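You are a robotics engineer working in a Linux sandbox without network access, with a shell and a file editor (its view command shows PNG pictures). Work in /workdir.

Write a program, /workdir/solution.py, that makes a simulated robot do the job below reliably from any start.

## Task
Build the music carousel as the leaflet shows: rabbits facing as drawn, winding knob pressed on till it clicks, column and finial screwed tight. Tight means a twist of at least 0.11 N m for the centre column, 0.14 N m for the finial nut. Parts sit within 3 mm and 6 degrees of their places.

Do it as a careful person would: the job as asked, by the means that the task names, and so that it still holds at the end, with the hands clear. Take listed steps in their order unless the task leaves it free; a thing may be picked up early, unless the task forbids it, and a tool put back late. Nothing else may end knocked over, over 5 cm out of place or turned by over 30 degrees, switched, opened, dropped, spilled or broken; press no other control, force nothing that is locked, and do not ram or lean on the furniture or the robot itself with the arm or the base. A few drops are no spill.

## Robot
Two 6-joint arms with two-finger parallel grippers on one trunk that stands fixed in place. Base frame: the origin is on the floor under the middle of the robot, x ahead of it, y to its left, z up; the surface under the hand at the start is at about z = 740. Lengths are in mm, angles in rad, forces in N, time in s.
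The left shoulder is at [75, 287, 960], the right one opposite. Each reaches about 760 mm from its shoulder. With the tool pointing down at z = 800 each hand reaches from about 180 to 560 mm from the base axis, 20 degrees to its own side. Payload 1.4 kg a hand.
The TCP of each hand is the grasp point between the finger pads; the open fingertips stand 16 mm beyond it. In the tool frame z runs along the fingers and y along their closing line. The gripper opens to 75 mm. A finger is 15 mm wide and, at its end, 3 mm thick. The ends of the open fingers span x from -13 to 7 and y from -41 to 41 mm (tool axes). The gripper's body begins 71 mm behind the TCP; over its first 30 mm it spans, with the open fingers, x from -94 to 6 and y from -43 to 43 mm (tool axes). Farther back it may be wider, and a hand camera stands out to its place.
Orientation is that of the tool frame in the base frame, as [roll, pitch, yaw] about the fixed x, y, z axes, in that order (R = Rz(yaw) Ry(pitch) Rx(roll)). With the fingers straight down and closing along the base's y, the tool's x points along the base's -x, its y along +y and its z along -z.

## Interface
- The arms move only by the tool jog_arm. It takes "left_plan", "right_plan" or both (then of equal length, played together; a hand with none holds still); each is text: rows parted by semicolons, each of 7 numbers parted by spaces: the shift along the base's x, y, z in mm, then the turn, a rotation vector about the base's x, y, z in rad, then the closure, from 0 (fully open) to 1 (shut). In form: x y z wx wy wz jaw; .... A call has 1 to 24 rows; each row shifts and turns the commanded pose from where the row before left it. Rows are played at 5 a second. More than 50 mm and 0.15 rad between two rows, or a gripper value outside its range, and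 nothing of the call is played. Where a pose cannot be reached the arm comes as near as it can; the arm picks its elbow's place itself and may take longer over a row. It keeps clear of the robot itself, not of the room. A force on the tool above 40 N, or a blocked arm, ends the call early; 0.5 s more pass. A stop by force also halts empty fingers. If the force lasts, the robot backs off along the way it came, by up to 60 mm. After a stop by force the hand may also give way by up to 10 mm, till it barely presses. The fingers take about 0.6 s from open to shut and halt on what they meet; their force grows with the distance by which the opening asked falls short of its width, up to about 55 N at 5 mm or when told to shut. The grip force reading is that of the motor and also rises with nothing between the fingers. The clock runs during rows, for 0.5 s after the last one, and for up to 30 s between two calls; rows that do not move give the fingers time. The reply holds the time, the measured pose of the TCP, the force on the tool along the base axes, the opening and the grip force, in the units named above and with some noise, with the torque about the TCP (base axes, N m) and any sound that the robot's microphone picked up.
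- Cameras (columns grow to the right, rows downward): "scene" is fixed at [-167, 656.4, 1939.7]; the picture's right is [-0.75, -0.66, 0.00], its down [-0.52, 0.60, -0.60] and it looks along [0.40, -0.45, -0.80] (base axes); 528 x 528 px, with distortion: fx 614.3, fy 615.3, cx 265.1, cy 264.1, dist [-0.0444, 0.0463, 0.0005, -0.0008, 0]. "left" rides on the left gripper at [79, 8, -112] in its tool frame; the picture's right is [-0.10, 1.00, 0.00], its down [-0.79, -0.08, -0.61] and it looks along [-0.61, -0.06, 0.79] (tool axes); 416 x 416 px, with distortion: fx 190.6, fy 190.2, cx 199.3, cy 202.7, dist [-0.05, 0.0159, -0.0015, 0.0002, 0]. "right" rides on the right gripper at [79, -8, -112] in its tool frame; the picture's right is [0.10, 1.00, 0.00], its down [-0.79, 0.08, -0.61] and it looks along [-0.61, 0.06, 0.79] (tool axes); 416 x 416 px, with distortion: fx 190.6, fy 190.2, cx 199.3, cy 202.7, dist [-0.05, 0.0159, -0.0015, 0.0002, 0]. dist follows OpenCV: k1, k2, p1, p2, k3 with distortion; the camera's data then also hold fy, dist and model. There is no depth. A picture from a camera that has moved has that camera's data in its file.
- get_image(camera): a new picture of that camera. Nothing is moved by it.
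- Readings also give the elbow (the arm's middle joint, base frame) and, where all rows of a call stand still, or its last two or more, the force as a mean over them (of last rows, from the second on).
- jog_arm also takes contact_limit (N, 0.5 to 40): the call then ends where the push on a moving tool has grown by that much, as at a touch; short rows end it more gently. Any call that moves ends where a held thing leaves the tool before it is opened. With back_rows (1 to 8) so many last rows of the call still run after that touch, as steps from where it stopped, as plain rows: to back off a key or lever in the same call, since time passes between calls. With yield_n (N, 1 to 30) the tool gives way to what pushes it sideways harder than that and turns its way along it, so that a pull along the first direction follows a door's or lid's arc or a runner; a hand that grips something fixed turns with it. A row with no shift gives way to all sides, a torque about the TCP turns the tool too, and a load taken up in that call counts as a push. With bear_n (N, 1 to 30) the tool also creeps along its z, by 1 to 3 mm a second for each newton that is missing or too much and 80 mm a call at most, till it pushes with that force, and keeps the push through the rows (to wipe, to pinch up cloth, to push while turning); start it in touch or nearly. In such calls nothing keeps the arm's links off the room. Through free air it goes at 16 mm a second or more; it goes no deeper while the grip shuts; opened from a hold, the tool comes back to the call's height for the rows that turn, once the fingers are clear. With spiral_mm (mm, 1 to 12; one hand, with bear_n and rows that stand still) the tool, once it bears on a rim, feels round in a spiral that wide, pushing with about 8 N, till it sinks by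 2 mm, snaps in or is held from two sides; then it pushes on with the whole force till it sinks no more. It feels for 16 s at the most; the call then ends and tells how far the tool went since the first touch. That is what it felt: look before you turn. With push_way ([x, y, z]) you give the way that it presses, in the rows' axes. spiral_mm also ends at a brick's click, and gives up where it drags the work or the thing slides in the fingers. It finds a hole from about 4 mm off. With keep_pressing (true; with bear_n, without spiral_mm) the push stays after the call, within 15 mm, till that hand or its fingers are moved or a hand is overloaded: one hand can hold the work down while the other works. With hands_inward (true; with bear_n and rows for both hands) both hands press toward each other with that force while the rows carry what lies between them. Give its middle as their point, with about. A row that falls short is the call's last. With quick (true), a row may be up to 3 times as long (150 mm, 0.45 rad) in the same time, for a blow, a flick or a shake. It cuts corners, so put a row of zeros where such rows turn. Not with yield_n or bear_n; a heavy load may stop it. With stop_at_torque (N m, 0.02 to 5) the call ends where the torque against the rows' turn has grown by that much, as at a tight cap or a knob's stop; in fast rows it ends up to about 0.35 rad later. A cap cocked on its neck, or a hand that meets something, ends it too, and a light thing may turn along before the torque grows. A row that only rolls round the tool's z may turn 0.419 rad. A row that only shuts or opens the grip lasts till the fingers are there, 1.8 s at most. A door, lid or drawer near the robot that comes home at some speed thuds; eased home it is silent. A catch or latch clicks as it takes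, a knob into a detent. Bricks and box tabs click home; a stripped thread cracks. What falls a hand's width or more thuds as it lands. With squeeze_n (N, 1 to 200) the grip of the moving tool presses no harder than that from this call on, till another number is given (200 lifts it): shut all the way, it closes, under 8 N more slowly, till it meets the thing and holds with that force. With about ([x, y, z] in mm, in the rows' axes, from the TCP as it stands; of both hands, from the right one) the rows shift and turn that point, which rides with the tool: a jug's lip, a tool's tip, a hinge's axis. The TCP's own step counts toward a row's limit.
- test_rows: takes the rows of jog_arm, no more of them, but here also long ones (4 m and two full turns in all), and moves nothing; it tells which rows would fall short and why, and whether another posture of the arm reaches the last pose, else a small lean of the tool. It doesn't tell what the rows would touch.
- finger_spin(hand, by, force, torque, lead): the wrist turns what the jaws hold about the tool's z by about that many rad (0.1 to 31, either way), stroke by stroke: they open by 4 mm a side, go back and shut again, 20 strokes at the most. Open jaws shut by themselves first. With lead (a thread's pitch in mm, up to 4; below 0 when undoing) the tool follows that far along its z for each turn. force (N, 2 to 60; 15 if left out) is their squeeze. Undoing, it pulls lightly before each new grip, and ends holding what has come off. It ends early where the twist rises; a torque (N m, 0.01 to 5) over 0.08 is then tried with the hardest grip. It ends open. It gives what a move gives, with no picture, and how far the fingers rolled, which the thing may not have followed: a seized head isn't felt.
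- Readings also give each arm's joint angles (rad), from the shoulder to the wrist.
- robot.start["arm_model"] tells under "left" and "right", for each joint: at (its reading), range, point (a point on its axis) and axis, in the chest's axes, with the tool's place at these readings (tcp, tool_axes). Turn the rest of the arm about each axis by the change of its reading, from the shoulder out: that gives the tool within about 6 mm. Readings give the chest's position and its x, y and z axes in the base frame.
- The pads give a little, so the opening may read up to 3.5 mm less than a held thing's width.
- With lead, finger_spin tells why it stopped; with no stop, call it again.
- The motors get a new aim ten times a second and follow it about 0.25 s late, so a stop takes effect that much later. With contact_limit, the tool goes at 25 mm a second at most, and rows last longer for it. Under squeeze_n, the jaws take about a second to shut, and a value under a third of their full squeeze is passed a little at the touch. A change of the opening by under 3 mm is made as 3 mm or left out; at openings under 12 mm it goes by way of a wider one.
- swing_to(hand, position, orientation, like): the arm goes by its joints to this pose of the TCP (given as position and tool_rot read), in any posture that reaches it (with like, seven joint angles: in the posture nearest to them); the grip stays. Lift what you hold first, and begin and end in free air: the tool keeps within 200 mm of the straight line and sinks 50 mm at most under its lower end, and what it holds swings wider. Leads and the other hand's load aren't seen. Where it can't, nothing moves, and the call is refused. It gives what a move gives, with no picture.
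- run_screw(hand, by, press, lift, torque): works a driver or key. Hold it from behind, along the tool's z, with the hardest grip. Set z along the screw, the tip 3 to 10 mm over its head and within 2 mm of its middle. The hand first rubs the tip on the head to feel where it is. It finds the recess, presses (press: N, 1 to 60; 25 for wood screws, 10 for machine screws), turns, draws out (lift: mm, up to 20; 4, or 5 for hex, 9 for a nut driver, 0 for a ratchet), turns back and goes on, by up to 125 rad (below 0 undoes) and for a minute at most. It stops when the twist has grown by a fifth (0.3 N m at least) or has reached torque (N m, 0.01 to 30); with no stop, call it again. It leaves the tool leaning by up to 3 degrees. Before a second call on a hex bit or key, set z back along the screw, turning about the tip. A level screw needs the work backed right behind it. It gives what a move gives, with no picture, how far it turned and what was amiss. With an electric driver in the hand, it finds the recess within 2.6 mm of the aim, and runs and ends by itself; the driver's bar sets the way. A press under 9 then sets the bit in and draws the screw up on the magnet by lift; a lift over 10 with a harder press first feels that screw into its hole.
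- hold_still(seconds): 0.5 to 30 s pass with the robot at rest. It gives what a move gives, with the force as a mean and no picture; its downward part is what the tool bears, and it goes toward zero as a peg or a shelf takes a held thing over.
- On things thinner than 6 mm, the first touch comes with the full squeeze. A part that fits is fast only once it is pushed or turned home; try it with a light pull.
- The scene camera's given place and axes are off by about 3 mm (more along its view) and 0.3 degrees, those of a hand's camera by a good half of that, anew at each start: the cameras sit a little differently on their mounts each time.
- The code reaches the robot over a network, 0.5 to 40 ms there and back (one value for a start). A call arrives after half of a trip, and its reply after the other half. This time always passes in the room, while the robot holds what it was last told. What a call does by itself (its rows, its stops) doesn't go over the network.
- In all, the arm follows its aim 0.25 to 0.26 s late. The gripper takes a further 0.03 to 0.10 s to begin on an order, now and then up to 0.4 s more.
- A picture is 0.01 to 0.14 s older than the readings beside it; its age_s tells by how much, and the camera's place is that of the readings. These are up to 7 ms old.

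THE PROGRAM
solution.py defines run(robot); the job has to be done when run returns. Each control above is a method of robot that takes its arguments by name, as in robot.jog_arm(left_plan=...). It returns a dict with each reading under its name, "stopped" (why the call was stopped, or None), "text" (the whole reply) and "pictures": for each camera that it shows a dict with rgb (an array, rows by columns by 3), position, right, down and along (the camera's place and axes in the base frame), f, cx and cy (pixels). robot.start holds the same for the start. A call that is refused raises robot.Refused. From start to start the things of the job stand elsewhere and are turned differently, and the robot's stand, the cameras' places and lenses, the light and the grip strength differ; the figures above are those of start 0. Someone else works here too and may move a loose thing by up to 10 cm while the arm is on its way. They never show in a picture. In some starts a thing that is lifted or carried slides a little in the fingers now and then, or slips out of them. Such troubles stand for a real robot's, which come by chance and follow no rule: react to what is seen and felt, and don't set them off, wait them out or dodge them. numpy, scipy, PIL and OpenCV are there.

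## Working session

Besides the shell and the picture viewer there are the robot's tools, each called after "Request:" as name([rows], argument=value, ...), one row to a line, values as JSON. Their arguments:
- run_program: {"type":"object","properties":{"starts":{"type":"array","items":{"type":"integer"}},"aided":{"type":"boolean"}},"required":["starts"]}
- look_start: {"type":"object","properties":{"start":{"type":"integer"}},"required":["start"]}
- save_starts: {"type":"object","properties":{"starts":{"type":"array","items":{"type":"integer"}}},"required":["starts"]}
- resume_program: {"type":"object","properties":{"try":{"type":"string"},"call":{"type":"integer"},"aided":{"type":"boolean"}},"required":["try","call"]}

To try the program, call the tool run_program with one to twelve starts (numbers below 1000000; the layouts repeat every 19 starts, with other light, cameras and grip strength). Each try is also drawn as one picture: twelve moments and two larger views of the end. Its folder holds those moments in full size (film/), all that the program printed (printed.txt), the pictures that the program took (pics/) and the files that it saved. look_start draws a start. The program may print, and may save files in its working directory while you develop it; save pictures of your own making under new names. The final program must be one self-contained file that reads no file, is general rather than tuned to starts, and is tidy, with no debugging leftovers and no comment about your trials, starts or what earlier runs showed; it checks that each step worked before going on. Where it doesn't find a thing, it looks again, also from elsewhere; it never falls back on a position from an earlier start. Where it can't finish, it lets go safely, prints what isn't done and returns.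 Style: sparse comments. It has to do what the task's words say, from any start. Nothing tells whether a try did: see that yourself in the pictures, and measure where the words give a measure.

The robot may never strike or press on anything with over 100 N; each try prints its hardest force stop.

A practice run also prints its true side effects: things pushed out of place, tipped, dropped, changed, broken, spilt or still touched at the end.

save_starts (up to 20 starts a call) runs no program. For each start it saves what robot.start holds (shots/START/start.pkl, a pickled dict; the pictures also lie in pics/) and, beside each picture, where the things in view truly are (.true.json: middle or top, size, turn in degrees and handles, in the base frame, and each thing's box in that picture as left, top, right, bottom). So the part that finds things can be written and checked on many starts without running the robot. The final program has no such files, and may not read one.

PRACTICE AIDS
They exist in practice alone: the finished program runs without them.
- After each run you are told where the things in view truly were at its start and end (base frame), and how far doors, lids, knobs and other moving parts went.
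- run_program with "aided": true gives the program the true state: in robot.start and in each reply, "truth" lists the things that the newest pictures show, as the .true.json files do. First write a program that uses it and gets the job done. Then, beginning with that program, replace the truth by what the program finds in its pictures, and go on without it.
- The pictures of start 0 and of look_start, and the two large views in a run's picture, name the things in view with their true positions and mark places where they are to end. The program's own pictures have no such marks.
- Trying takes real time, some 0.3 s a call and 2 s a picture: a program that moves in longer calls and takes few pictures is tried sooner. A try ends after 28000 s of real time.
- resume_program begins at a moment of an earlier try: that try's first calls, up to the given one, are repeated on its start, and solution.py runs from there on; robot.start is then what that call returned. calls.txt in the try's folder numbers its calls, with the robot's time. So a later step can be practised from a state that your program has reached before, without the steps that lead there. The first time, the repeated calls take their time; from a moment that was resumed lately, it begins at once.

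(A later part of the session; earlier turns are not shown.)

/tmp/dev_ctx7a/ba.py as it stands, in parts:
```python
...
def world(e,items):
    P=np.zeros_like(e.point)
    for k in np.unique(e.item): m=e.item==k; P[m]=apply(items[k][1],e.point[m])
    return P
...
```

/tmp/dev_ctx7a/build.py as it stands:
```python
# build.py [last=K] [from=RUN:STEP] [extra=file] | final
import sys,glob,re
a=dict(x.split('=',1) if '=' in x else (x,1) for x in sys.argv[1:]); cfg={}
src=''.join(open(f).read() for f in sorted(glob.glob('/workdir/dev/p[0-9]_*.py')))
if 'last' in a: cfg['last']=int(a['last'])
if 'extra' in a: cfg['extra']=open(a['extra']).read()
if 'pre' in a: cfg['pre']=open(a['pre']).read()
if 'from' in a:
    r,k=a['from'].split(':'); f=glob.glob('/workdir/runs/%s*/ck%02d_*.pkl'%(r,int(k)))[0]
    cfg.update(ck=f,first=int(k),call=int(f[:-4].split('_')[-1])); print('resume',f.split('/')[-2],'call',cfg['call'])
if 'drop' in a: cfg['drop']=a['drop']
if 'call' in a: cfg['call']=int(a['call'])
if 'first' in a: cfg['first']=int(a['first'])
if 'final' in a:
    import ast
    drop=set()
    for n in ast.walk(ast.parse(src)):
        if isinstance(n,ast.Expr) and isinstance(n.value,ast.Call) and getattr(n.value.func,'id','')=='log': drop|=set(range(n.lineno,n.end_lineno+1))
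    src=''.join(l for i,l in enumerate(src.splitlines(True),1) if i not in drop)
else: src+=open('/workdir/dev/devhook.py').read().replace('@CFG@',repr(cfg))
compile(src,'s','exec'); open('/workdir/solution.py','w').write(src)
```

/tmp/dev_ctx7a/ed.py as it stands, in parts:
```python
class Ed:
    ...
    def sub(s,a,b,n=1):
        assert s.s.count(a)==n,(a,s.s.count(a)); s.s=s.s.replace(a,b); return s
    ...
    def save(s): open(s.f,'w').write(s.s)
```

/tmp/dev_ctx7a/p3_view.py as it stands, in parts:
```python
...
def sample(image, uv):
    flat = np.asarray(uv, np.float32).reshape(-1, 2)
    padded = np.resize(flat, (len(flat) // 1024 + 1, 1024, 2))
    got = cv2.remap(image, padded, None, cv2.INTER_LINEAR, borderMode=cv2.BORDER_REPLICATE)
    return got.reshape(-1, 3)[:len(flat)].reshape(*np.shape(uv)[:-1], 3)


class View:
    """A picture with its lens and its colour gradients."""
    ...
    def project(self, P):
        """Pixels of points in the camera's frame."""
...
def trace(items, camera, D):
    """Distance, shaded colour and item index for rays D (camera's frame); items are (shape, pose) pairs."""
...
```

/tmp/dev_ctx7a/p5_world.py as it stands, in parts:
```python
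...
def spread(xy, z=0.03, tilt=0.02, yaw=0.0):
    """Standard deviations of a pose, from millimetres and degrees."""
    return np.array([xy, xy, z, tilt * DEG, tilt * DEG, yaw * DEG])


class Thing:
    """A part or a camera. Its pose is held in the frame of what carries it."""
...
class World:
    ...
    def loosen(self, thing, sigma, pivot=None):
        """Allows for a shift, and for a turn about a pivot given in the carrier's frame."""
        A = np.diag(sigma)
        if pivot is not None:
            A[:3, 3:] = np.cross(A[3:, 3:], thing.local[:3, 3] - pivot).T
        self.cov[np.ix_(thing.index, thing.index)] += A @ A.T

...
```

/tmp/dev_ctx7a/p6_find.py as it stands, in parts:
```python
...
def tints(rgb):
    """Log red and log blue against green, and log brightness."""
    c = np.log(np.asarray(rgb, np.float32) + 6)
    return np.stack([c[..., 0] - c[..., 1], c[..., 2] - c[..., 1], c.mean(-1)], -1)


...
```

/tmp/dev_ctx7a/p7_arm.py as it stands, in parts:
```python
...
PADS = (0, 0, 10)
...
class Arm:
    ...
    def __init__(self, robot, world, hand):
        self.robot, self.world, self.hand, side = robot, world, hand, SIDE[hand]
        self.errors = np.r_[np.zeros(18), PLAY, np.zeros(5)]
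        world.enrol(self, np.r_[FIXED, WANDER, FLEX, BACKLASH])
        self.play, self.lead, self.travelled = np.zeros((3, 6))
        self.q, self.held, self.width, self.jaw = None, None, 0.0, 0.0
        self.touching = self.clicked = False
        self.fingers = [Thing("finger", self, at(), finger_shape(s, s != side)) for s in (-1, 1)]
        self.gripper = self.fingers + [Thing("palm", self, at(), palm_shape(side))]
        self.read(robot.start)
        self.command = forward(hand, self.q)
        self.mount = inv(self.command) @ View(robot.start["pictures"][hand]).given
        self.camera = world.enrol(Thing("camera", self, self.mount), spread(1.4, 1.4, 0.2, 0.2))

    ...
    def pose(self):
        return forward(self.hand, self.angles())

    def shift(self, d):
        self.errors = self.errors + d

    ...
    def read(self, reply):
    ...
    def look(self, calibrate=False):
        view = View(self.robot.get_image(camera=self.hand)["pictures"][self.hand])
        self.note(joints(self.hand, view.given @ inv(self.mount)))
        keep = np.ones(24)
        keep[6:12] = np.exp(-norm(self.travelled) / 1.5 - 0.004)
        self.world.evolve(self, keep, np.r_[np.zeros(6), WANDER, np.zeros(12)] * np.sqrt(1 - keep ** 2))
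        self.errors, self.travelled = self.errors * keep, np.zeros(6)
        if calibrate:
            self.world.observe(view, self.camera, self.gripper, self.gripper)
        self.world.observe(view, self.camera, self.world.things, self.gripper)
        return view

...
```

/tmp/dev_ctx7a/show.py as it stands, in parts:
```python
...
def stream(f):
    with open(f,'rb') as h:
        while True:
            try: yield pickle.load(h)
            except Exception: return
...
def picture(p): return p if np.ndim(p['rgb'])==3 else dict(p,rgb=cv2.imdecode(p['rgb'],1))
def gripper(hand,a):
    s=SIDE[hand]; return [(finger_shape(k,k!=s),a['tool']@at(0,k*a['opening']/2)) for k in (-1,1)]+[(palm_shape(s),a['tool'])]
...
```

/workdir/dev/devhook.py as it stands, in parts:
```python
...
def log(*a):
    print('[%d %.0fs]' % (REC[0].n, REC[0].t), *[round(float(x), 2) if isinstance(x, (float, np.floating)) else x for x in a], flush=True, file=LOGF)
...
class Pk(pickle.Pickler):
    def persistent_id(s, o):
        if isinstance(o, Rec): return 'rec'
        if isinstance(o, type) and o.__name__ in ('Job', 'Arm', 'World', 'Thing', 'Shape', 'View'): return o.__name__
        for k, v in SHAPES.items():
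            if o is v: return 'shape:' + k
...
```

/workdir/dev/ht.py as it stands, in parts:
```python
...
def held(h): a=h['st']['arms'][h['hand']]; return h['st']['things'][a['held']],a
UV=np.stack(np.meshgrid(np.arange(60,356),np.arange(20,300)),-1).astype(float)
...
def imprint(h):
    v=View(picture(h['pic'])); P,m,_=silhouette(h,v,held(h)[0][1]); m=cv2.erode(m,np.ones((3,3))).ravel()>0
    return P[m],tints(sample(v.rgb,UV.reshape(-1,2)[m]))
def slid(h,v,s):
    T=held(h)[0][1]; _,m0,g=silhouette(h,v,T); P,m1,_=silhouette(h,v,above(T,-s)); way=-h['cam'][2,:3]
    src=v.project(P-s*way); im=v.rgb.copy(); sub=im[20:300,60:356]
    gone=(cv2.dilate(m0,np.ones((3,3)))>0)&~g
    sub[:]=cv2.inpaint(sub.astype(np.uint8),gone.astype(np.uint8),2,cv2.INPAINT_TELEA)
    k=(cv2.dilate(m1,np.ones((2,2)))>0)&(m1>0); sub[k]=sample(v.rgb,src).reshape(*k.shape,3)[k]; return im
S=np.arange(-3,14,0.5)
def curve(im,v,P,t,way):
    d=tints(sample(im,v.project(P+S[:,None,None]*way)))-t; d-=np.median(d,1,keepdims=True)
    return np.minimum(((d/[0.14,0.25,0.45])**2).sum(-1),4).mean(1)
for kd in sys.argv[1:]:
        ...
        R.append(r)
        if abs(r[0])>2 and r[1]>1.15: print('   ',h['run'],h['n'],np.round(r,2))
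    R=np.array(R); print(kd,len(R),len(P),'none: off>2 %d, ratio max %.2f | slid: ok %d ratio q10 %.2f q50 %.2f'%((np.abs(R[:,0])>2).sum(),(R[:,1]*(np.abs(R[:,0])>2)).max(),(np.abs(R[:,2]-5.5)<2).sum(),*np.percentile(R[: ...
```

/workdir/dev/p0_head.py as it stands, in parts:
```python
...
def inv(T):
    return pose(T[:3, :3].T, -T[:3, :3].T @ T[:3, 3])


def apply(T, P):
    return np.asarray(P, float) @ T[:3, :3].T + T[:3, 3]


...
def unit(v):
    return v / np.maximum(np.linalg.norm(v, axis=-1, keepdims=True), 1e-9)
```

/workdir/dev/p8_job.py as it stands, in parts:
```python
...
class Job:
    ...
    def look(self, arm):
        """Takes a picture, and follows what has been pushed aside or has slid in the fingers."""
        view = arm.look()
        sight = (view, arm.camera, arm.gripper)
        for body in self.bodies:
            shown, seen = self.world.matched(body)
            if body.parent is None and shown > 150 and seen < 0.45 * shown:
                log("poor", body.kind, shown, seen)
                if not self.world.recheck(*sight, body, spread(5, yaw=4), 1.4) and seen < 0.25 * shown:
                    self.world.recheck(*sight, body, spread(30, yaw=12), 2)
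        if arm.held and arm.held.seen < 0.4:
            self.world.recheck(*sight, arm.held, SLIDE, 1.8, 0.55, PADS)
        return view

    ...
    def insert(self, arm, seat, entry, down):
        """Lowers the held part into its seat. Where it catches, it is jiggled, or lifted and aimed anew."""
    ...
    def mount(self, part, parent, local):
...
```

```bash
cd /workdir && python - <<'EOF'
s=open('dev/ht.py').read()
s=s.replace("return P[m],tints(sample(v.rgb,UV.reshape(-1,2)[m]))","""U=UV.reshape(-1,2)[m]; return P[m],feat(v.rgb,U)""")
s=s.replace("def slid(","""MODE=int(os.environ.get('M',0))
def feat(im,uv):
    t=tints(im)
    if MODE==1: t=t-cv2.GaussianBlur(t,(1,0),0,sigmaY=2.5)
    if MODE==2: t=cv2.Sobel(t,cv2.CV_32F,0,1,ksize=1)
    if MODE==3: t=cv2.Sobel(t,cv2.CV_32F,0,1,ksize=3)/4
    return sample(t,uv)
def slid(""")
s=s.replace("d=tints(sample(im,v.project(P+S[:,None,None]*way)))-t; d-=np.median(d,1,keepdims=True)\n    return np.minimum(((d/[0.14,0.25,0.45])**2).sum(-1),4).mean(1)",
"""f=feat(im,v.project(P+S[:,None,None]*way))
    if os.environ.get('C'):
        a,b=np.tanh(f/W),np.tanh(t/W); return 1-(a*b).sum((1,2))/np.sqrt((a*a).sum((1,2))*(b*b).sum())
    d=f-t; d-=np.median(d,1,keepdims=True)
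    return np.minimum(((d/W)**2).sum(-1),4).mean(1)""")
s=s.replace("S=np.arange(-3","W=np.array([0.14,0.25,0.45])*float(os.environ.get('W',1))\nS=np.arange(-3")
s=s.replace("and r[1]>1.15: print","and r[1]>1.5: print")
open('dev/ht2.py','w').write(s)
EOF
for o in "M=2 W=0.6" "M=3 W=0.6" "M=3 W=1 C=1" "M=1 W=0.5 C=1"; do echo $o; env $o python dev/ht2.py pole knob finial movement; done
```

```text
M=2 W=0.6
pole 60 274 none: off>2 3, ratio max 1.26 | slid: ok 54 ratio q10 1.37 q50 1.68
knob 29 726 none: off>2 0, ratio max 0.00 | slid: ok 27 ratio q10 1.43 q50 1.62
finial 18 596 none: off>2 0, ratio max 0.00 | slid: ok 18 ratio q10 1.60 q50 1.69
movement 24 1517 none: off>2 0, ratio max 0.00 | slid: ok 24 ratio q10 1.45 q50 1.74
M=3 W=0.6
pole 60 274 none: off>2 2, ratio max 1.31 | slid: ok 56 ratio q10 1.43 q50 1.84
knob 29 726 none: off>2 0, ratio max 0.00 | slid: ok 27 ratio q10 1.55 q50 1.75
finial 18 596 none: off>2 0, ratio max 0.00 | slid: ok 18 ratio q10 1.74 q50 1.94
movement 24 1517 none: off>2 0, ratio max 0.00 | slid: ok 24 ratio q10 1.54 q50 1.85
M=3 W=1 C=1
    start36 493 [2.5  1.61 8.   1.99]
pole 60 274 none: off>2 4, ratio max 1.61 | slid: ok 52 ratio q10 1.37 q50 2.37
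knob 29 726 none: off>2 0, ratio max 0.00 | slid: ok 27 ratio q10 1.90 q50 2.54
finial 18 596 none: off>2 0, ratio max 0.00 | slid: ok 18 ratio q10 1.97 q50 2.31
movement 24 1517 none: off>2 0, ratio max 0.00 | slid: ok 24 ratio q10 1.80 q50 2.68
M=1 W=0.5 C=1
pole 60 274 none: off>2 1, ratio max 1.03 | slid: ok 57 ratio q10 1.84 q50 2.81
knob 29 726 none: off>2 0, ratio max 0.00 | slid: ok 27 ratio q10 2.11 q50 3.22
finial 18 596 none: off>2 0, ratio max 0.00 | slid: ok 18 ratio q10 2.32 q50 2.63
movement 24 1517 none: off>2 0, ratio max 0.00 | slid: ok 24 ratio q10 2.13 q50 2.88
```

```bash
cd /workdir
cat > /tmp/e4.py <<'EOF'
import sys; sys.path.insert(0,'/workdir/dev')
from ed import Ed
e=Ed('p6_find.py')
e.s+='''

class Imprint:
    """How a held part looks from the hand's camera, which stays the same unless the part slides."""
    SLIDES = np.r_[0, np.arange(-5, 14.1, 0.5)]

    def __init__(self, view, camera, things, part):
        corners = np.clip(view.project(apply(inv(camera) @ part.pose(), part.shape.outline)), 8, view.size - 8)
        uv = np.stack(np.meshgrid(*map(np.arange, np.floor(corners.min(0)), corners.max(0) + 1)), -1)
        rays = view.rays(uv.reshape(-1, 2))
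        far, _, who = trace([(t.shape, t.pose()) for t in things], camera, rays)
        inner = cv2.erode((who == things.index(part)).reshape(uv.shape[:2]).astype(np.uint8), np.ones((3, 3)))
        self.points = (rays * far[:, None])[inner.ravel() > 0]
        self.marks = self.texture(view, self.points)

    @staticmethod
    def texture(view, points):
        t = tints(view.rgb)
        t -= cv2.GaussianBlur(t, (1, 0), 0, sigmaY=2.5)
        return np.tanh(sample(t, view.project(points)) / (0.07, 0.125, 0.225))

    def slide(self, view, way):
        """How far the part has slid along a way, in the camera's axes, since the last picture."""
        found = self.texture(view, self.points + self.SLIDES[:, None, None] * way)
        sizes = np.sqrt((found ** 2).sum((1, 2)) * (self.marks ** 2).sum()) + 1e-6
        misfit = 1.03 - (found * self.marks).sum((1, 2)) / sizes
        slide = self.SLIDES[misfit.argmin()]
        if abs(slide) < 1.5 or misfit[0] < 1.4 * misfit.min():
            return 0.0
        self.points = self.points + slide * way
        return slide
'''
e.save()
e=Ed('p7_arm.py')
e.sub('self.q, self.held, self.width, self.jaw = None, None, 0.0, 0.0','self.q, self.held, self.imprint, self.width, self.jaw = None, None, None, 0.0, 0.0')
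e.sub('''        if calibrate:
''','''        if self.held:
            down = unit(-self.pose()[2, :3] * [1, 0, 1])
            slide = self.imprint.slide(view, down @ self.mount[:3, :3])
            if slide:
                log("SLID", self.held.kind, slide)
                self.held.shift(np.r_[slide * down, 0, 0, 0])
                self.world.loosen(self.held, spread(0.2, 0.6, 0.5), PADS)
        if calibrate:
''')
e.save()
e=Ed('p8_job.py')
e.sub("if arm.held and arm.held.seen < 0.4:",'if arm.held and arm.held.seen < 0.4 and arm.held.kind != "pole":')
e.sub('''        arm.look()
        local, planned''','''        arm.imprint = Imprint(arm.look(), arm.camera.pose(), self.world.things + arm.gripper, part)
        local, planned''')
e.save()
Ed('devhook.py').sub("'Shape', 'View'): return","'Shape', 'View', 'Imprint'): return").save()
EOF
python /tmp/e4.py && python dev/build.py && cat > dev/hi.py <<'EOF'
# hi.py RUN : replay Imprint over all pictures with a held part
__name__='x'
exec(open('/workdir/dev/show.py').read())
for d in sorted(glob.glob('/workdir/runs/%s*'%sys.argv[1])):
    obs={}; out=[]; total=0
    for o in stream(d+'/obs.pkl'): obs.setdefault(o[0],o)
    for c in stream(d+'/calls.pkl'):
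        if c[0] not in obs or obs[c[0]][1]=='scene' or c[1]!='get_image': continue
        _,hand,before,cam,st,dt=obs[c[0]]; a=st['arms'][hand]
        if a['held'] is None: last=(c,cam,st); im=None; continue
        kind=st['things'][a['held']][0]
        if im is None:
            c0,cam0,st0=last; things=[Thing(k,None,T) for k,T,_,_ in st0['things']]+[Thing('finger',None,T,s) for s,T in gripper(hand,st0['arms'][hand])]
            im=Imprint(View(picture(c0[3]['pictures'][hand])),cam0,things,things[a['held']]); k=0
        k+=1; total+=1; down=unit(-a['tool'][2,:3]*[1,0,1]); s=im.slide(View(picture(c[3]['pictures'][hand])),down@a['mount'][:3,:3])
        if s: out.append('%d(%d) %s %+.1f'%(c[0],k,kind[:6],s))
    print(d.split('_')[-1],total,'; '.join(out))
EOF
time python dev/hi.py 029
```

```text
start30 60 246(2) knob +3.5; 311(2) column +3.0
start33 117 456(2) rabbit +2.5
start35 88 
start36 130 496(4) pole +2.5; 630(16) pole +9.0; 693(34) pole -5.0
start37 79 
start38 78 
start41 91 
start42 101 594(14) pole -5.0; 627(22) pole +11.5
start43 96 
start45 273 369(2) rabbit +4.5; 662(2) rabbit +7.5; 1164(1) finial +9.5; 1226(13) finial +3.0
start46 101 592(2) canopy +5.5
start53 100 162(4) tree -1.5; 418(2) rabbit +3.0
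real	0m35.694s
user	0m35.971s
sys	0m2.719s
```

```bash
cd /workdir && ls && ls dev && wc -l dev/p*.py
```

```text
dev
pics
runs
shots
solution.py
start0
sv
v
L
ba.py
ba1.pkl
ba2.pkl
ba3.pkl
base0.py
build.py
cam0.py
ck.py
crop.py
devhook.py
ed.py
fc.py
gfit.py
gfit2.py
grip.pkl
hh.py
hi.py
hr.py
ht.py
ht2.py
ins.py
jq.py
kin.pkl
lag.py
lib.py
lib0.py
mont.py
ms.py
op.py
p0_head.py
p1_shape.py
p2_parts.py
p3_view.py
p4_kin.py
p5_world.py
p6_find.py
p7_arm.py
p8_job.py
p9_run.py
pl.py
pm.py
refine.py
sb.py
show.py
sk.py
sl.py
tr.py
tt.py
   82 dev/p0_head.py
  127 dev/p1_shape.py
  114 dev/p2_parts.py
  136 dev/p3_view.py
   73 dev/p4_kin.py
  184 dev/p5_world.py
  180 dev/p6_find.py
  175 dev/p7_arm.py
  728 dev/p8_job.py
   15 dev/p9_run.py
   26 dev/pl.py
   58 dev/pm.py
 1898 total
```

```bash
cd /workdir && cat dev/build.py && cat dev/p9_run.py
```

```text
# build.py [last=K] [from=RUN:STEP] [extra=file] | final
import sys,glob,re
a=dict(x.split('=',1) if '=' in x else (x,1) for x in sys.argv[1:]); cfg={}
src=''.join(open(f).read() for f in sorted(glob.glob('/workdir/dev/p[0-9]_*.py')))
if 'last' in a: cfg['last']=int(a['last'])
if 'extra' in a: cfg['extra']=open(a['extra']).read()
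if 'pre' in a: cfg['pre']=open(a['pre']).read()
if 'from' in a:
    r,k=a['from'].split(':'); f=glob.glob('/workdir/runs/%s*/ck%02d_*.pkl'%(r,int(k)))[0]
    cfg.update(ck=f,first=int(k),call=int(f[:-4].split('_')[-1])); print('resume',f.split('/')[-2],'call',cfg['call'])
if 'drop' in a: cfg['drop']=a['drop']
if 'call' in a: cfg['call']=int(a['call'])
if 'first' in a: cfg['first']=int(a['first'])
if 'final' in a:
    import ast
    drop=set()
    for n in ast.walk(ast.parse(src)):
        if isinstance(n,ast.Expr) and isinstance(n.value,ast.Call) and getattr(n.value.func,'id','')=='log': drop|=set(range(n.lineno,n.end_lineno+1))
    src=''.join(l for i,l in enumerate(src.splitlines(True),1) if i not in drop)
else: src+=open('/workdir/dev/devhook.py').read().replace('@CFG@',repr(cfg))
compile(src,'s','exec'); open('/workdir/solution.py','w').write(src)


def run(robot):
    job = Job(robot)
    steps = list(job.steps())
    try:
        job.survey()
        while steps:
            job.attempt(*steps[0])
            steps.pop(0)
        job.overview()
        print("The carousel is built.")
    except (Trouble, robot.Refused) as trouble:
        print(f"Stopped, as {trouble}. Not done: {', '.join(part.kind for _, part, *_ in steps)}.")
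        job.withdraw()
```

```bash
cd /workdir && wc -c dev/p[0-9]_*.py && cat dev/p0_head.py dev/p2_parts.py
```

```text
 1670 dev/p0_head.py
 6314 dev/p1_shape.py
 6469 dev/p2_parts.py
 6853 dev/p3_view.py
 2913 dev/p4_kin.py
 8714 dev/p5_world.py
10012 dev/p6_find.py
 8606 dev/p7_arm.py
37042 dev/p8_job.py
  414 dev/p9_run.py
89007 total
"""Builds the music carousel of the leaflet, guided by models fitted to the pictures."""
from collections import namedtuple
from copy import copy
from functools import cached_property
from itertools import product

import cv2
import numpy as np
from scipy.linalg import block_diag
from scipy.spatial import ConvexHull
from scipy.spatial.transform import Rotation

TABLE = 740.0
DEG = np.pi / 180


# ---------------------------------------------------------------- poses

def rot(v):
    return cv2.Rodrigues(np.array(v, float))[0]


def rotvec(R):
    return Rotation.from_matrix(R).as_rotvec()


def pose(R, p):
    T = np.eye(4)
    T[:3, :3], T[:3, 3] = R, p
    return T


def at(x=0.0, y=0.0, z=0.0, yaw=0.0):
    return pose(rot([0, 0, yaw]), [x, y, z])


def inv(T):
    return pose(T[:3, :3].T, -T[:3, :3].T @ T[:3, 3])


def apply(T, P):
    return np.asarray(P, float) @ T[:3, :3].T + T[:3, 3]


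def yaw_of(T):
    return np.arctan2(T[1, 0] - T[0, 1], T[0, 0] + T[1, 1])


def lean(T):
    return np.arccos(np.clip(T[2, 2], -1, 1))


def above(T, height):
    return at(z=height) @ T


def upright(T):
    return at(*T[:3, 3], yaw_of(T))


def wrap(a, period=2 * np.pi):
    return (a + period / 2) % period - period / 2


def nudged(T, d):
    """T shifted by d[:3] and turned by d[3:] about its own origin, in the outer axes."""
    return pose(rot(d[3:]) @ T[:3, :3], T[:3, 3] + d[:3])


def gap(A, B):
    """The nudge that takes B to A."""
    return np.r_[A[:3, 3] - B[:3, 3], rotvec(A[:3, :3] @ B[:3, :3].T)]


def norm(v):
    return float(np.linalg.norm(v))


def unit(v):
    return v / np.maximum(np.linalg.norm(v, axis=-1, keepdims=True), 1e-9)




# ---------------------------------------------------------------- the kit and the gripper

PINE, WALNUT, MAPLE, BARK = (205, 172, 118), (92, 62, 48), (185, 145, 85), (60, 42, 30)
BRASS, STEEL, AMBER, WHITE = (190, 138, 35), (140, 135, 125), (215, 148, 30), (215, 210, 195)
GREEN, FIR, PINK, BLUE, SLATE = (135, 190, 115), (38, 95, 48), (200, 105, 130), (100, 120, 135), (80, 95, 108)
DARK = (45, 44, 40)

SPINDLE, PIN, SHAFT = (20, 0), (-28, -17), (-58, -28)
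TREES = ((-74, 18), (-52, 55))
SADDLES = [at(yaw=k * np.pi / 2) @ at(0, -36) for k in range(4)]
SOCKETS = [at(yaw=(k + 0.5) * np.pi / 2) @ at(49) for k in range(4)]

# What lies where on each tray.
LAYOUT = {
    "base tray": [("movement", 115, -105), ("large gear", -45, -95), ("small gear", 40, -100), ("deck", -50, 60),
                  ("tree", 110, 20), ("tree", 110, 90), ("knob", -125, -100)],
    "top tray": [("turntable", -85, 75), ("column", 122, -110), ("canopy", 60, 75), ("finial", 130, -15)]
    + [("rabbit", -115 + 65 * k, -45) for k in range(4)] + [("pole", -115 + 55 * k, -110) for k in range(4)],
}


def tray_shape(name):
    s = Shape().box(BLUE, 312, 292, 0, 5, edges=False)
    rim = [(0, 0), (0, 10.1), (1.2, 11.3), (2.8, 11.3), (4, 10.1), (4, 0)]
    for side in (-1, 1):
        s.block(BLUE, [(end * 146, side * (150 - u), z) for u, z in rim for end in (-1, 1)])
        s.block(BLUE, [(side * (160 - u), end * 136, z) for u, z in rim for end in (-1, 1)])
    s.lines = [(p, q) for p, q in s.lines if norm(p - q) > 50]
    cups = {"tree": (8, 5, 5, 13.5), "pole": (8, 5.4, 5, 17), "column": (15, 12.4, 5, 14.7)}
    for kind, x, y in LAYOUT[name]:
        if kind in cups:
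            s.tube(SLATE, *cups[kind], x, y)
        elif kind == "rabbit":
            s.frame(SLATE, 27, 13.2, 2.3, 5, 12, at(x, y))
    return s


def kit_shapes():
    S = {name: tray_shape(name) for name in LAYOUT}
    s = S["case"] = Shape().frame(WALNUT, 174, 134, 8, 0, 44).box(WALNUT, 174, 134, 0, 8)
    s.turned(BRASS, [(7.8, 8), (7.8, 26), (3.7, 26), (3.7, 88.5), (2.2, 90), (0, 90)], *SPINDLE)
    s.turned(BRASS, [(4.9, 8), (4.9, 26), (2.7, 26), (2.7, 39), (1.7, 40), (0, 40)], *PIN)
    s.frame(MAPLE, 44.5, 36.9, 2.4, 8, 12.5, at(*SHAFT))
    s = S["movement"] = Shape().box((85, 80, 75), 41.2, 33.4, 0, 15.2).box(STEEL, 41.1, 33.3, 15, 15.25, edges=False)
    s.tube(BRASS, 10, 0, 18, 21.8).turned((170, 160, 145), [(2.9, 21.8), (2.9, 55.5), (1.9, 56.5), (0, 56.5)])
    S["small gear"] = Shape().turned(WHITE, [(21.5, 0), (21.5, 3.9), (7.9, 3.9)]).tube(WHITE, 7.9, 2.7, 3.9, 15)
    S["large gear"] = Shape().turned(AMBER, [(29, 0), (29, 3.7), (9.2, 3.7)]).tube(AMBER, 9.2, 4.2, 3.7, 15)
    s = S["deck"] = Shape().box(GREEN, 190, 150, 6, 11).tube(MAPLE, 12.9, 4.3, 11, 22, *SPINDLE)
    s.turned((30, 40, 25), [(4.4, 11.02), (0, 11.02)], *SHAFT)
    for place in TREES:
        s.tube(BARK, 7.8, 4, 11, 19, *place)
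    s = S["tree"] = Shape().turned(BARK, [(0, 0), (4.2, 0), (4.2, 16)], creases=())
    s.turned(FIR, [(4.2, 16), (9, 16), (11.3, 20), (11.3, 33.5), (5, 46.8), (0, 49)], creases=(1,))
    s = S["knob"] = Shape().turned(BRASS, [(3, 0), (11.1, 0), (11.1, 15.4), (9.7, 17), (0, 17)])
    s.turned(BARK, [(0, 0), (3, 0)], creases=())
    s = S["turntable"] = Shape().turned((150, 85, 85), [(58.1, 0), (58.1, 6)])
    s.turned(MAPLE, [(58.1, 6), (11, 6)], creases=()).tube(MAPLE, 11, 4.1, 6, 18)
    for saddle, socket in zip(SADDLES, SOCKETS):
        s.frame(PINK, 24.9, 11, 3.1, 6, 12.8, saddle).tube(BRASS, 7.1, 3.9, 6, 16.4, *socket[:2, 3])
    s = S["column"] = Shape().turned(PINK, [(10.9, 58), (10.9, 71.6), (3.9, 71.6)])
    s.turned(PINK, [(0, 0), (10.9, 0)], creases=())
    bands = (0, 12, 18, 32, 38, 52, 58)
    for k in range(6):
        s.turned(WHITE if k % 2 else PINK, [(10.9, bands[k]), (10.9, bands[k + 1])], creases=(0,))
    s.turned((140, 100, 25), [(3.9, 71.6), (3.9, 94.4), (2.9, 95.4), (0, 95.4)], creases=(1,))
    s = S["rabbit"] = Shape().box((165, 125, 65), 24.2, 9.7, 0, 11.6).box(PINK, 9, 10.7, 22, 30.4, at(-3.8))
    for outline in ([(-12.5, 12), (-13, 24), (-9, 29.5), (2, 30), (10.5, 24), (10, 12)],
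                    [(-13, 15), (-18, 18), (-18, 20), (-13, 21.5)],
                    [(2, 30), (5, 33.5), (10.5, 35), (14, 33.5), (18, 29.5), (17.5, 26.5), (10.5, 24)],
                    [(5, 33.5), (2.5, 43), (4, 45), (9.5, 44.5), (10.5, 35)]):
        s.block(WHITE, [(x, y, z) for x, z in outline for y in (-5, 5)])
    S["pole"] = Shape().turned(BRASS, [(0, 0), (3.6, 0), (3.6, 67.2), (2.8, 68), (0, 68)], creases=(1, 2))
    s = S["canopy"] = Shape().turned((210, 160, 165), [(60, 0), (60, 10.8), (11.2, 24.6)])
    s.tube(PINK, 11.2, 4.2, 24.6, 34.8)
    S["finial"] = Shape().turned(BRASS, [(0, 0), (10.3, 0), (10.3, 11.7), (2.4, 25.4), (0, 25.4)])
    return S


SHAPES = kit_shapes()

# A finger's sections in the tool frame: z, x of the back edge, y of the inner and of the outer face.
FINGER = np.array([(13.6, -4, -0.2, 2.7), (0, -19.1, 0.4, 5.2), (-12, -28.6, 0.9, 7.2), (-30, -43.6, 1.6, 14.5),
                   (-42, -53.3, 2.1, 19.6), (-50, -68, 2.5, 22.9), (-56, -94, 2.7, 23.7), (-63.3, -94, 3, 24.5)])
FRONT, TIP = 6.5, 16.0


def finger_shape(side, carriage):
    s = Shape()
    levels = [[(x, side * y, z) for x in (FRONT, back) for y in ys] for z, back, *ys in FINGER]
    for lower, upper in zip(levels, levels[1:]):
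        s.block(DARK, lower + upper)
    if carriage:
        s.box(DARK, 48.5, 60.6, -69.5, -63.2, at(-19.8, -5.2 * side))
    return s


def palm_shape(side):
    s = Shape().box(DARK, 86, 81.6, -80, -70.6, at(-45, -2.7 * side)).box(DARK, 70, 73.4, -86.9, -80, at(-43.4))
    return s.turned(DARK, [(28.4, -170), (28.4, -86.9)], -44)


def gripper_points(opening):
    """Points over the fingers, the palm, the wrist and the camera, to keep clear of things."""
    P = []
    for z in np.arange(TIP, -65, -4):
        back, inner, outer = (np.interp(-z, -FINGER[:, 0], FINGER[:, k]) for k in (1, 2, 3))
        P += [(x, side * (opening / 2 + y), z) for side in (-1, 1) for y in (inner, outer)
              for x in np.linspace(back, FRONT, int((FRONT - back) / 6) + 2)]
    P += [(x, y, z) for x in np.linspace(-94, 6, 14) for y in np.linspace(-43, 43, 12) for z in (-64, -100)]
    P += [(x, y, z) for x in (-110, -44, 10) for y in (-45, 0, 45) for z in (-140, -190)]
    P += [(x, y, z) for x in (20, 45, 65, 80, 98) for y in (-22, 0, 22) for z in (-98, -130)]
    return np.array(P)
```

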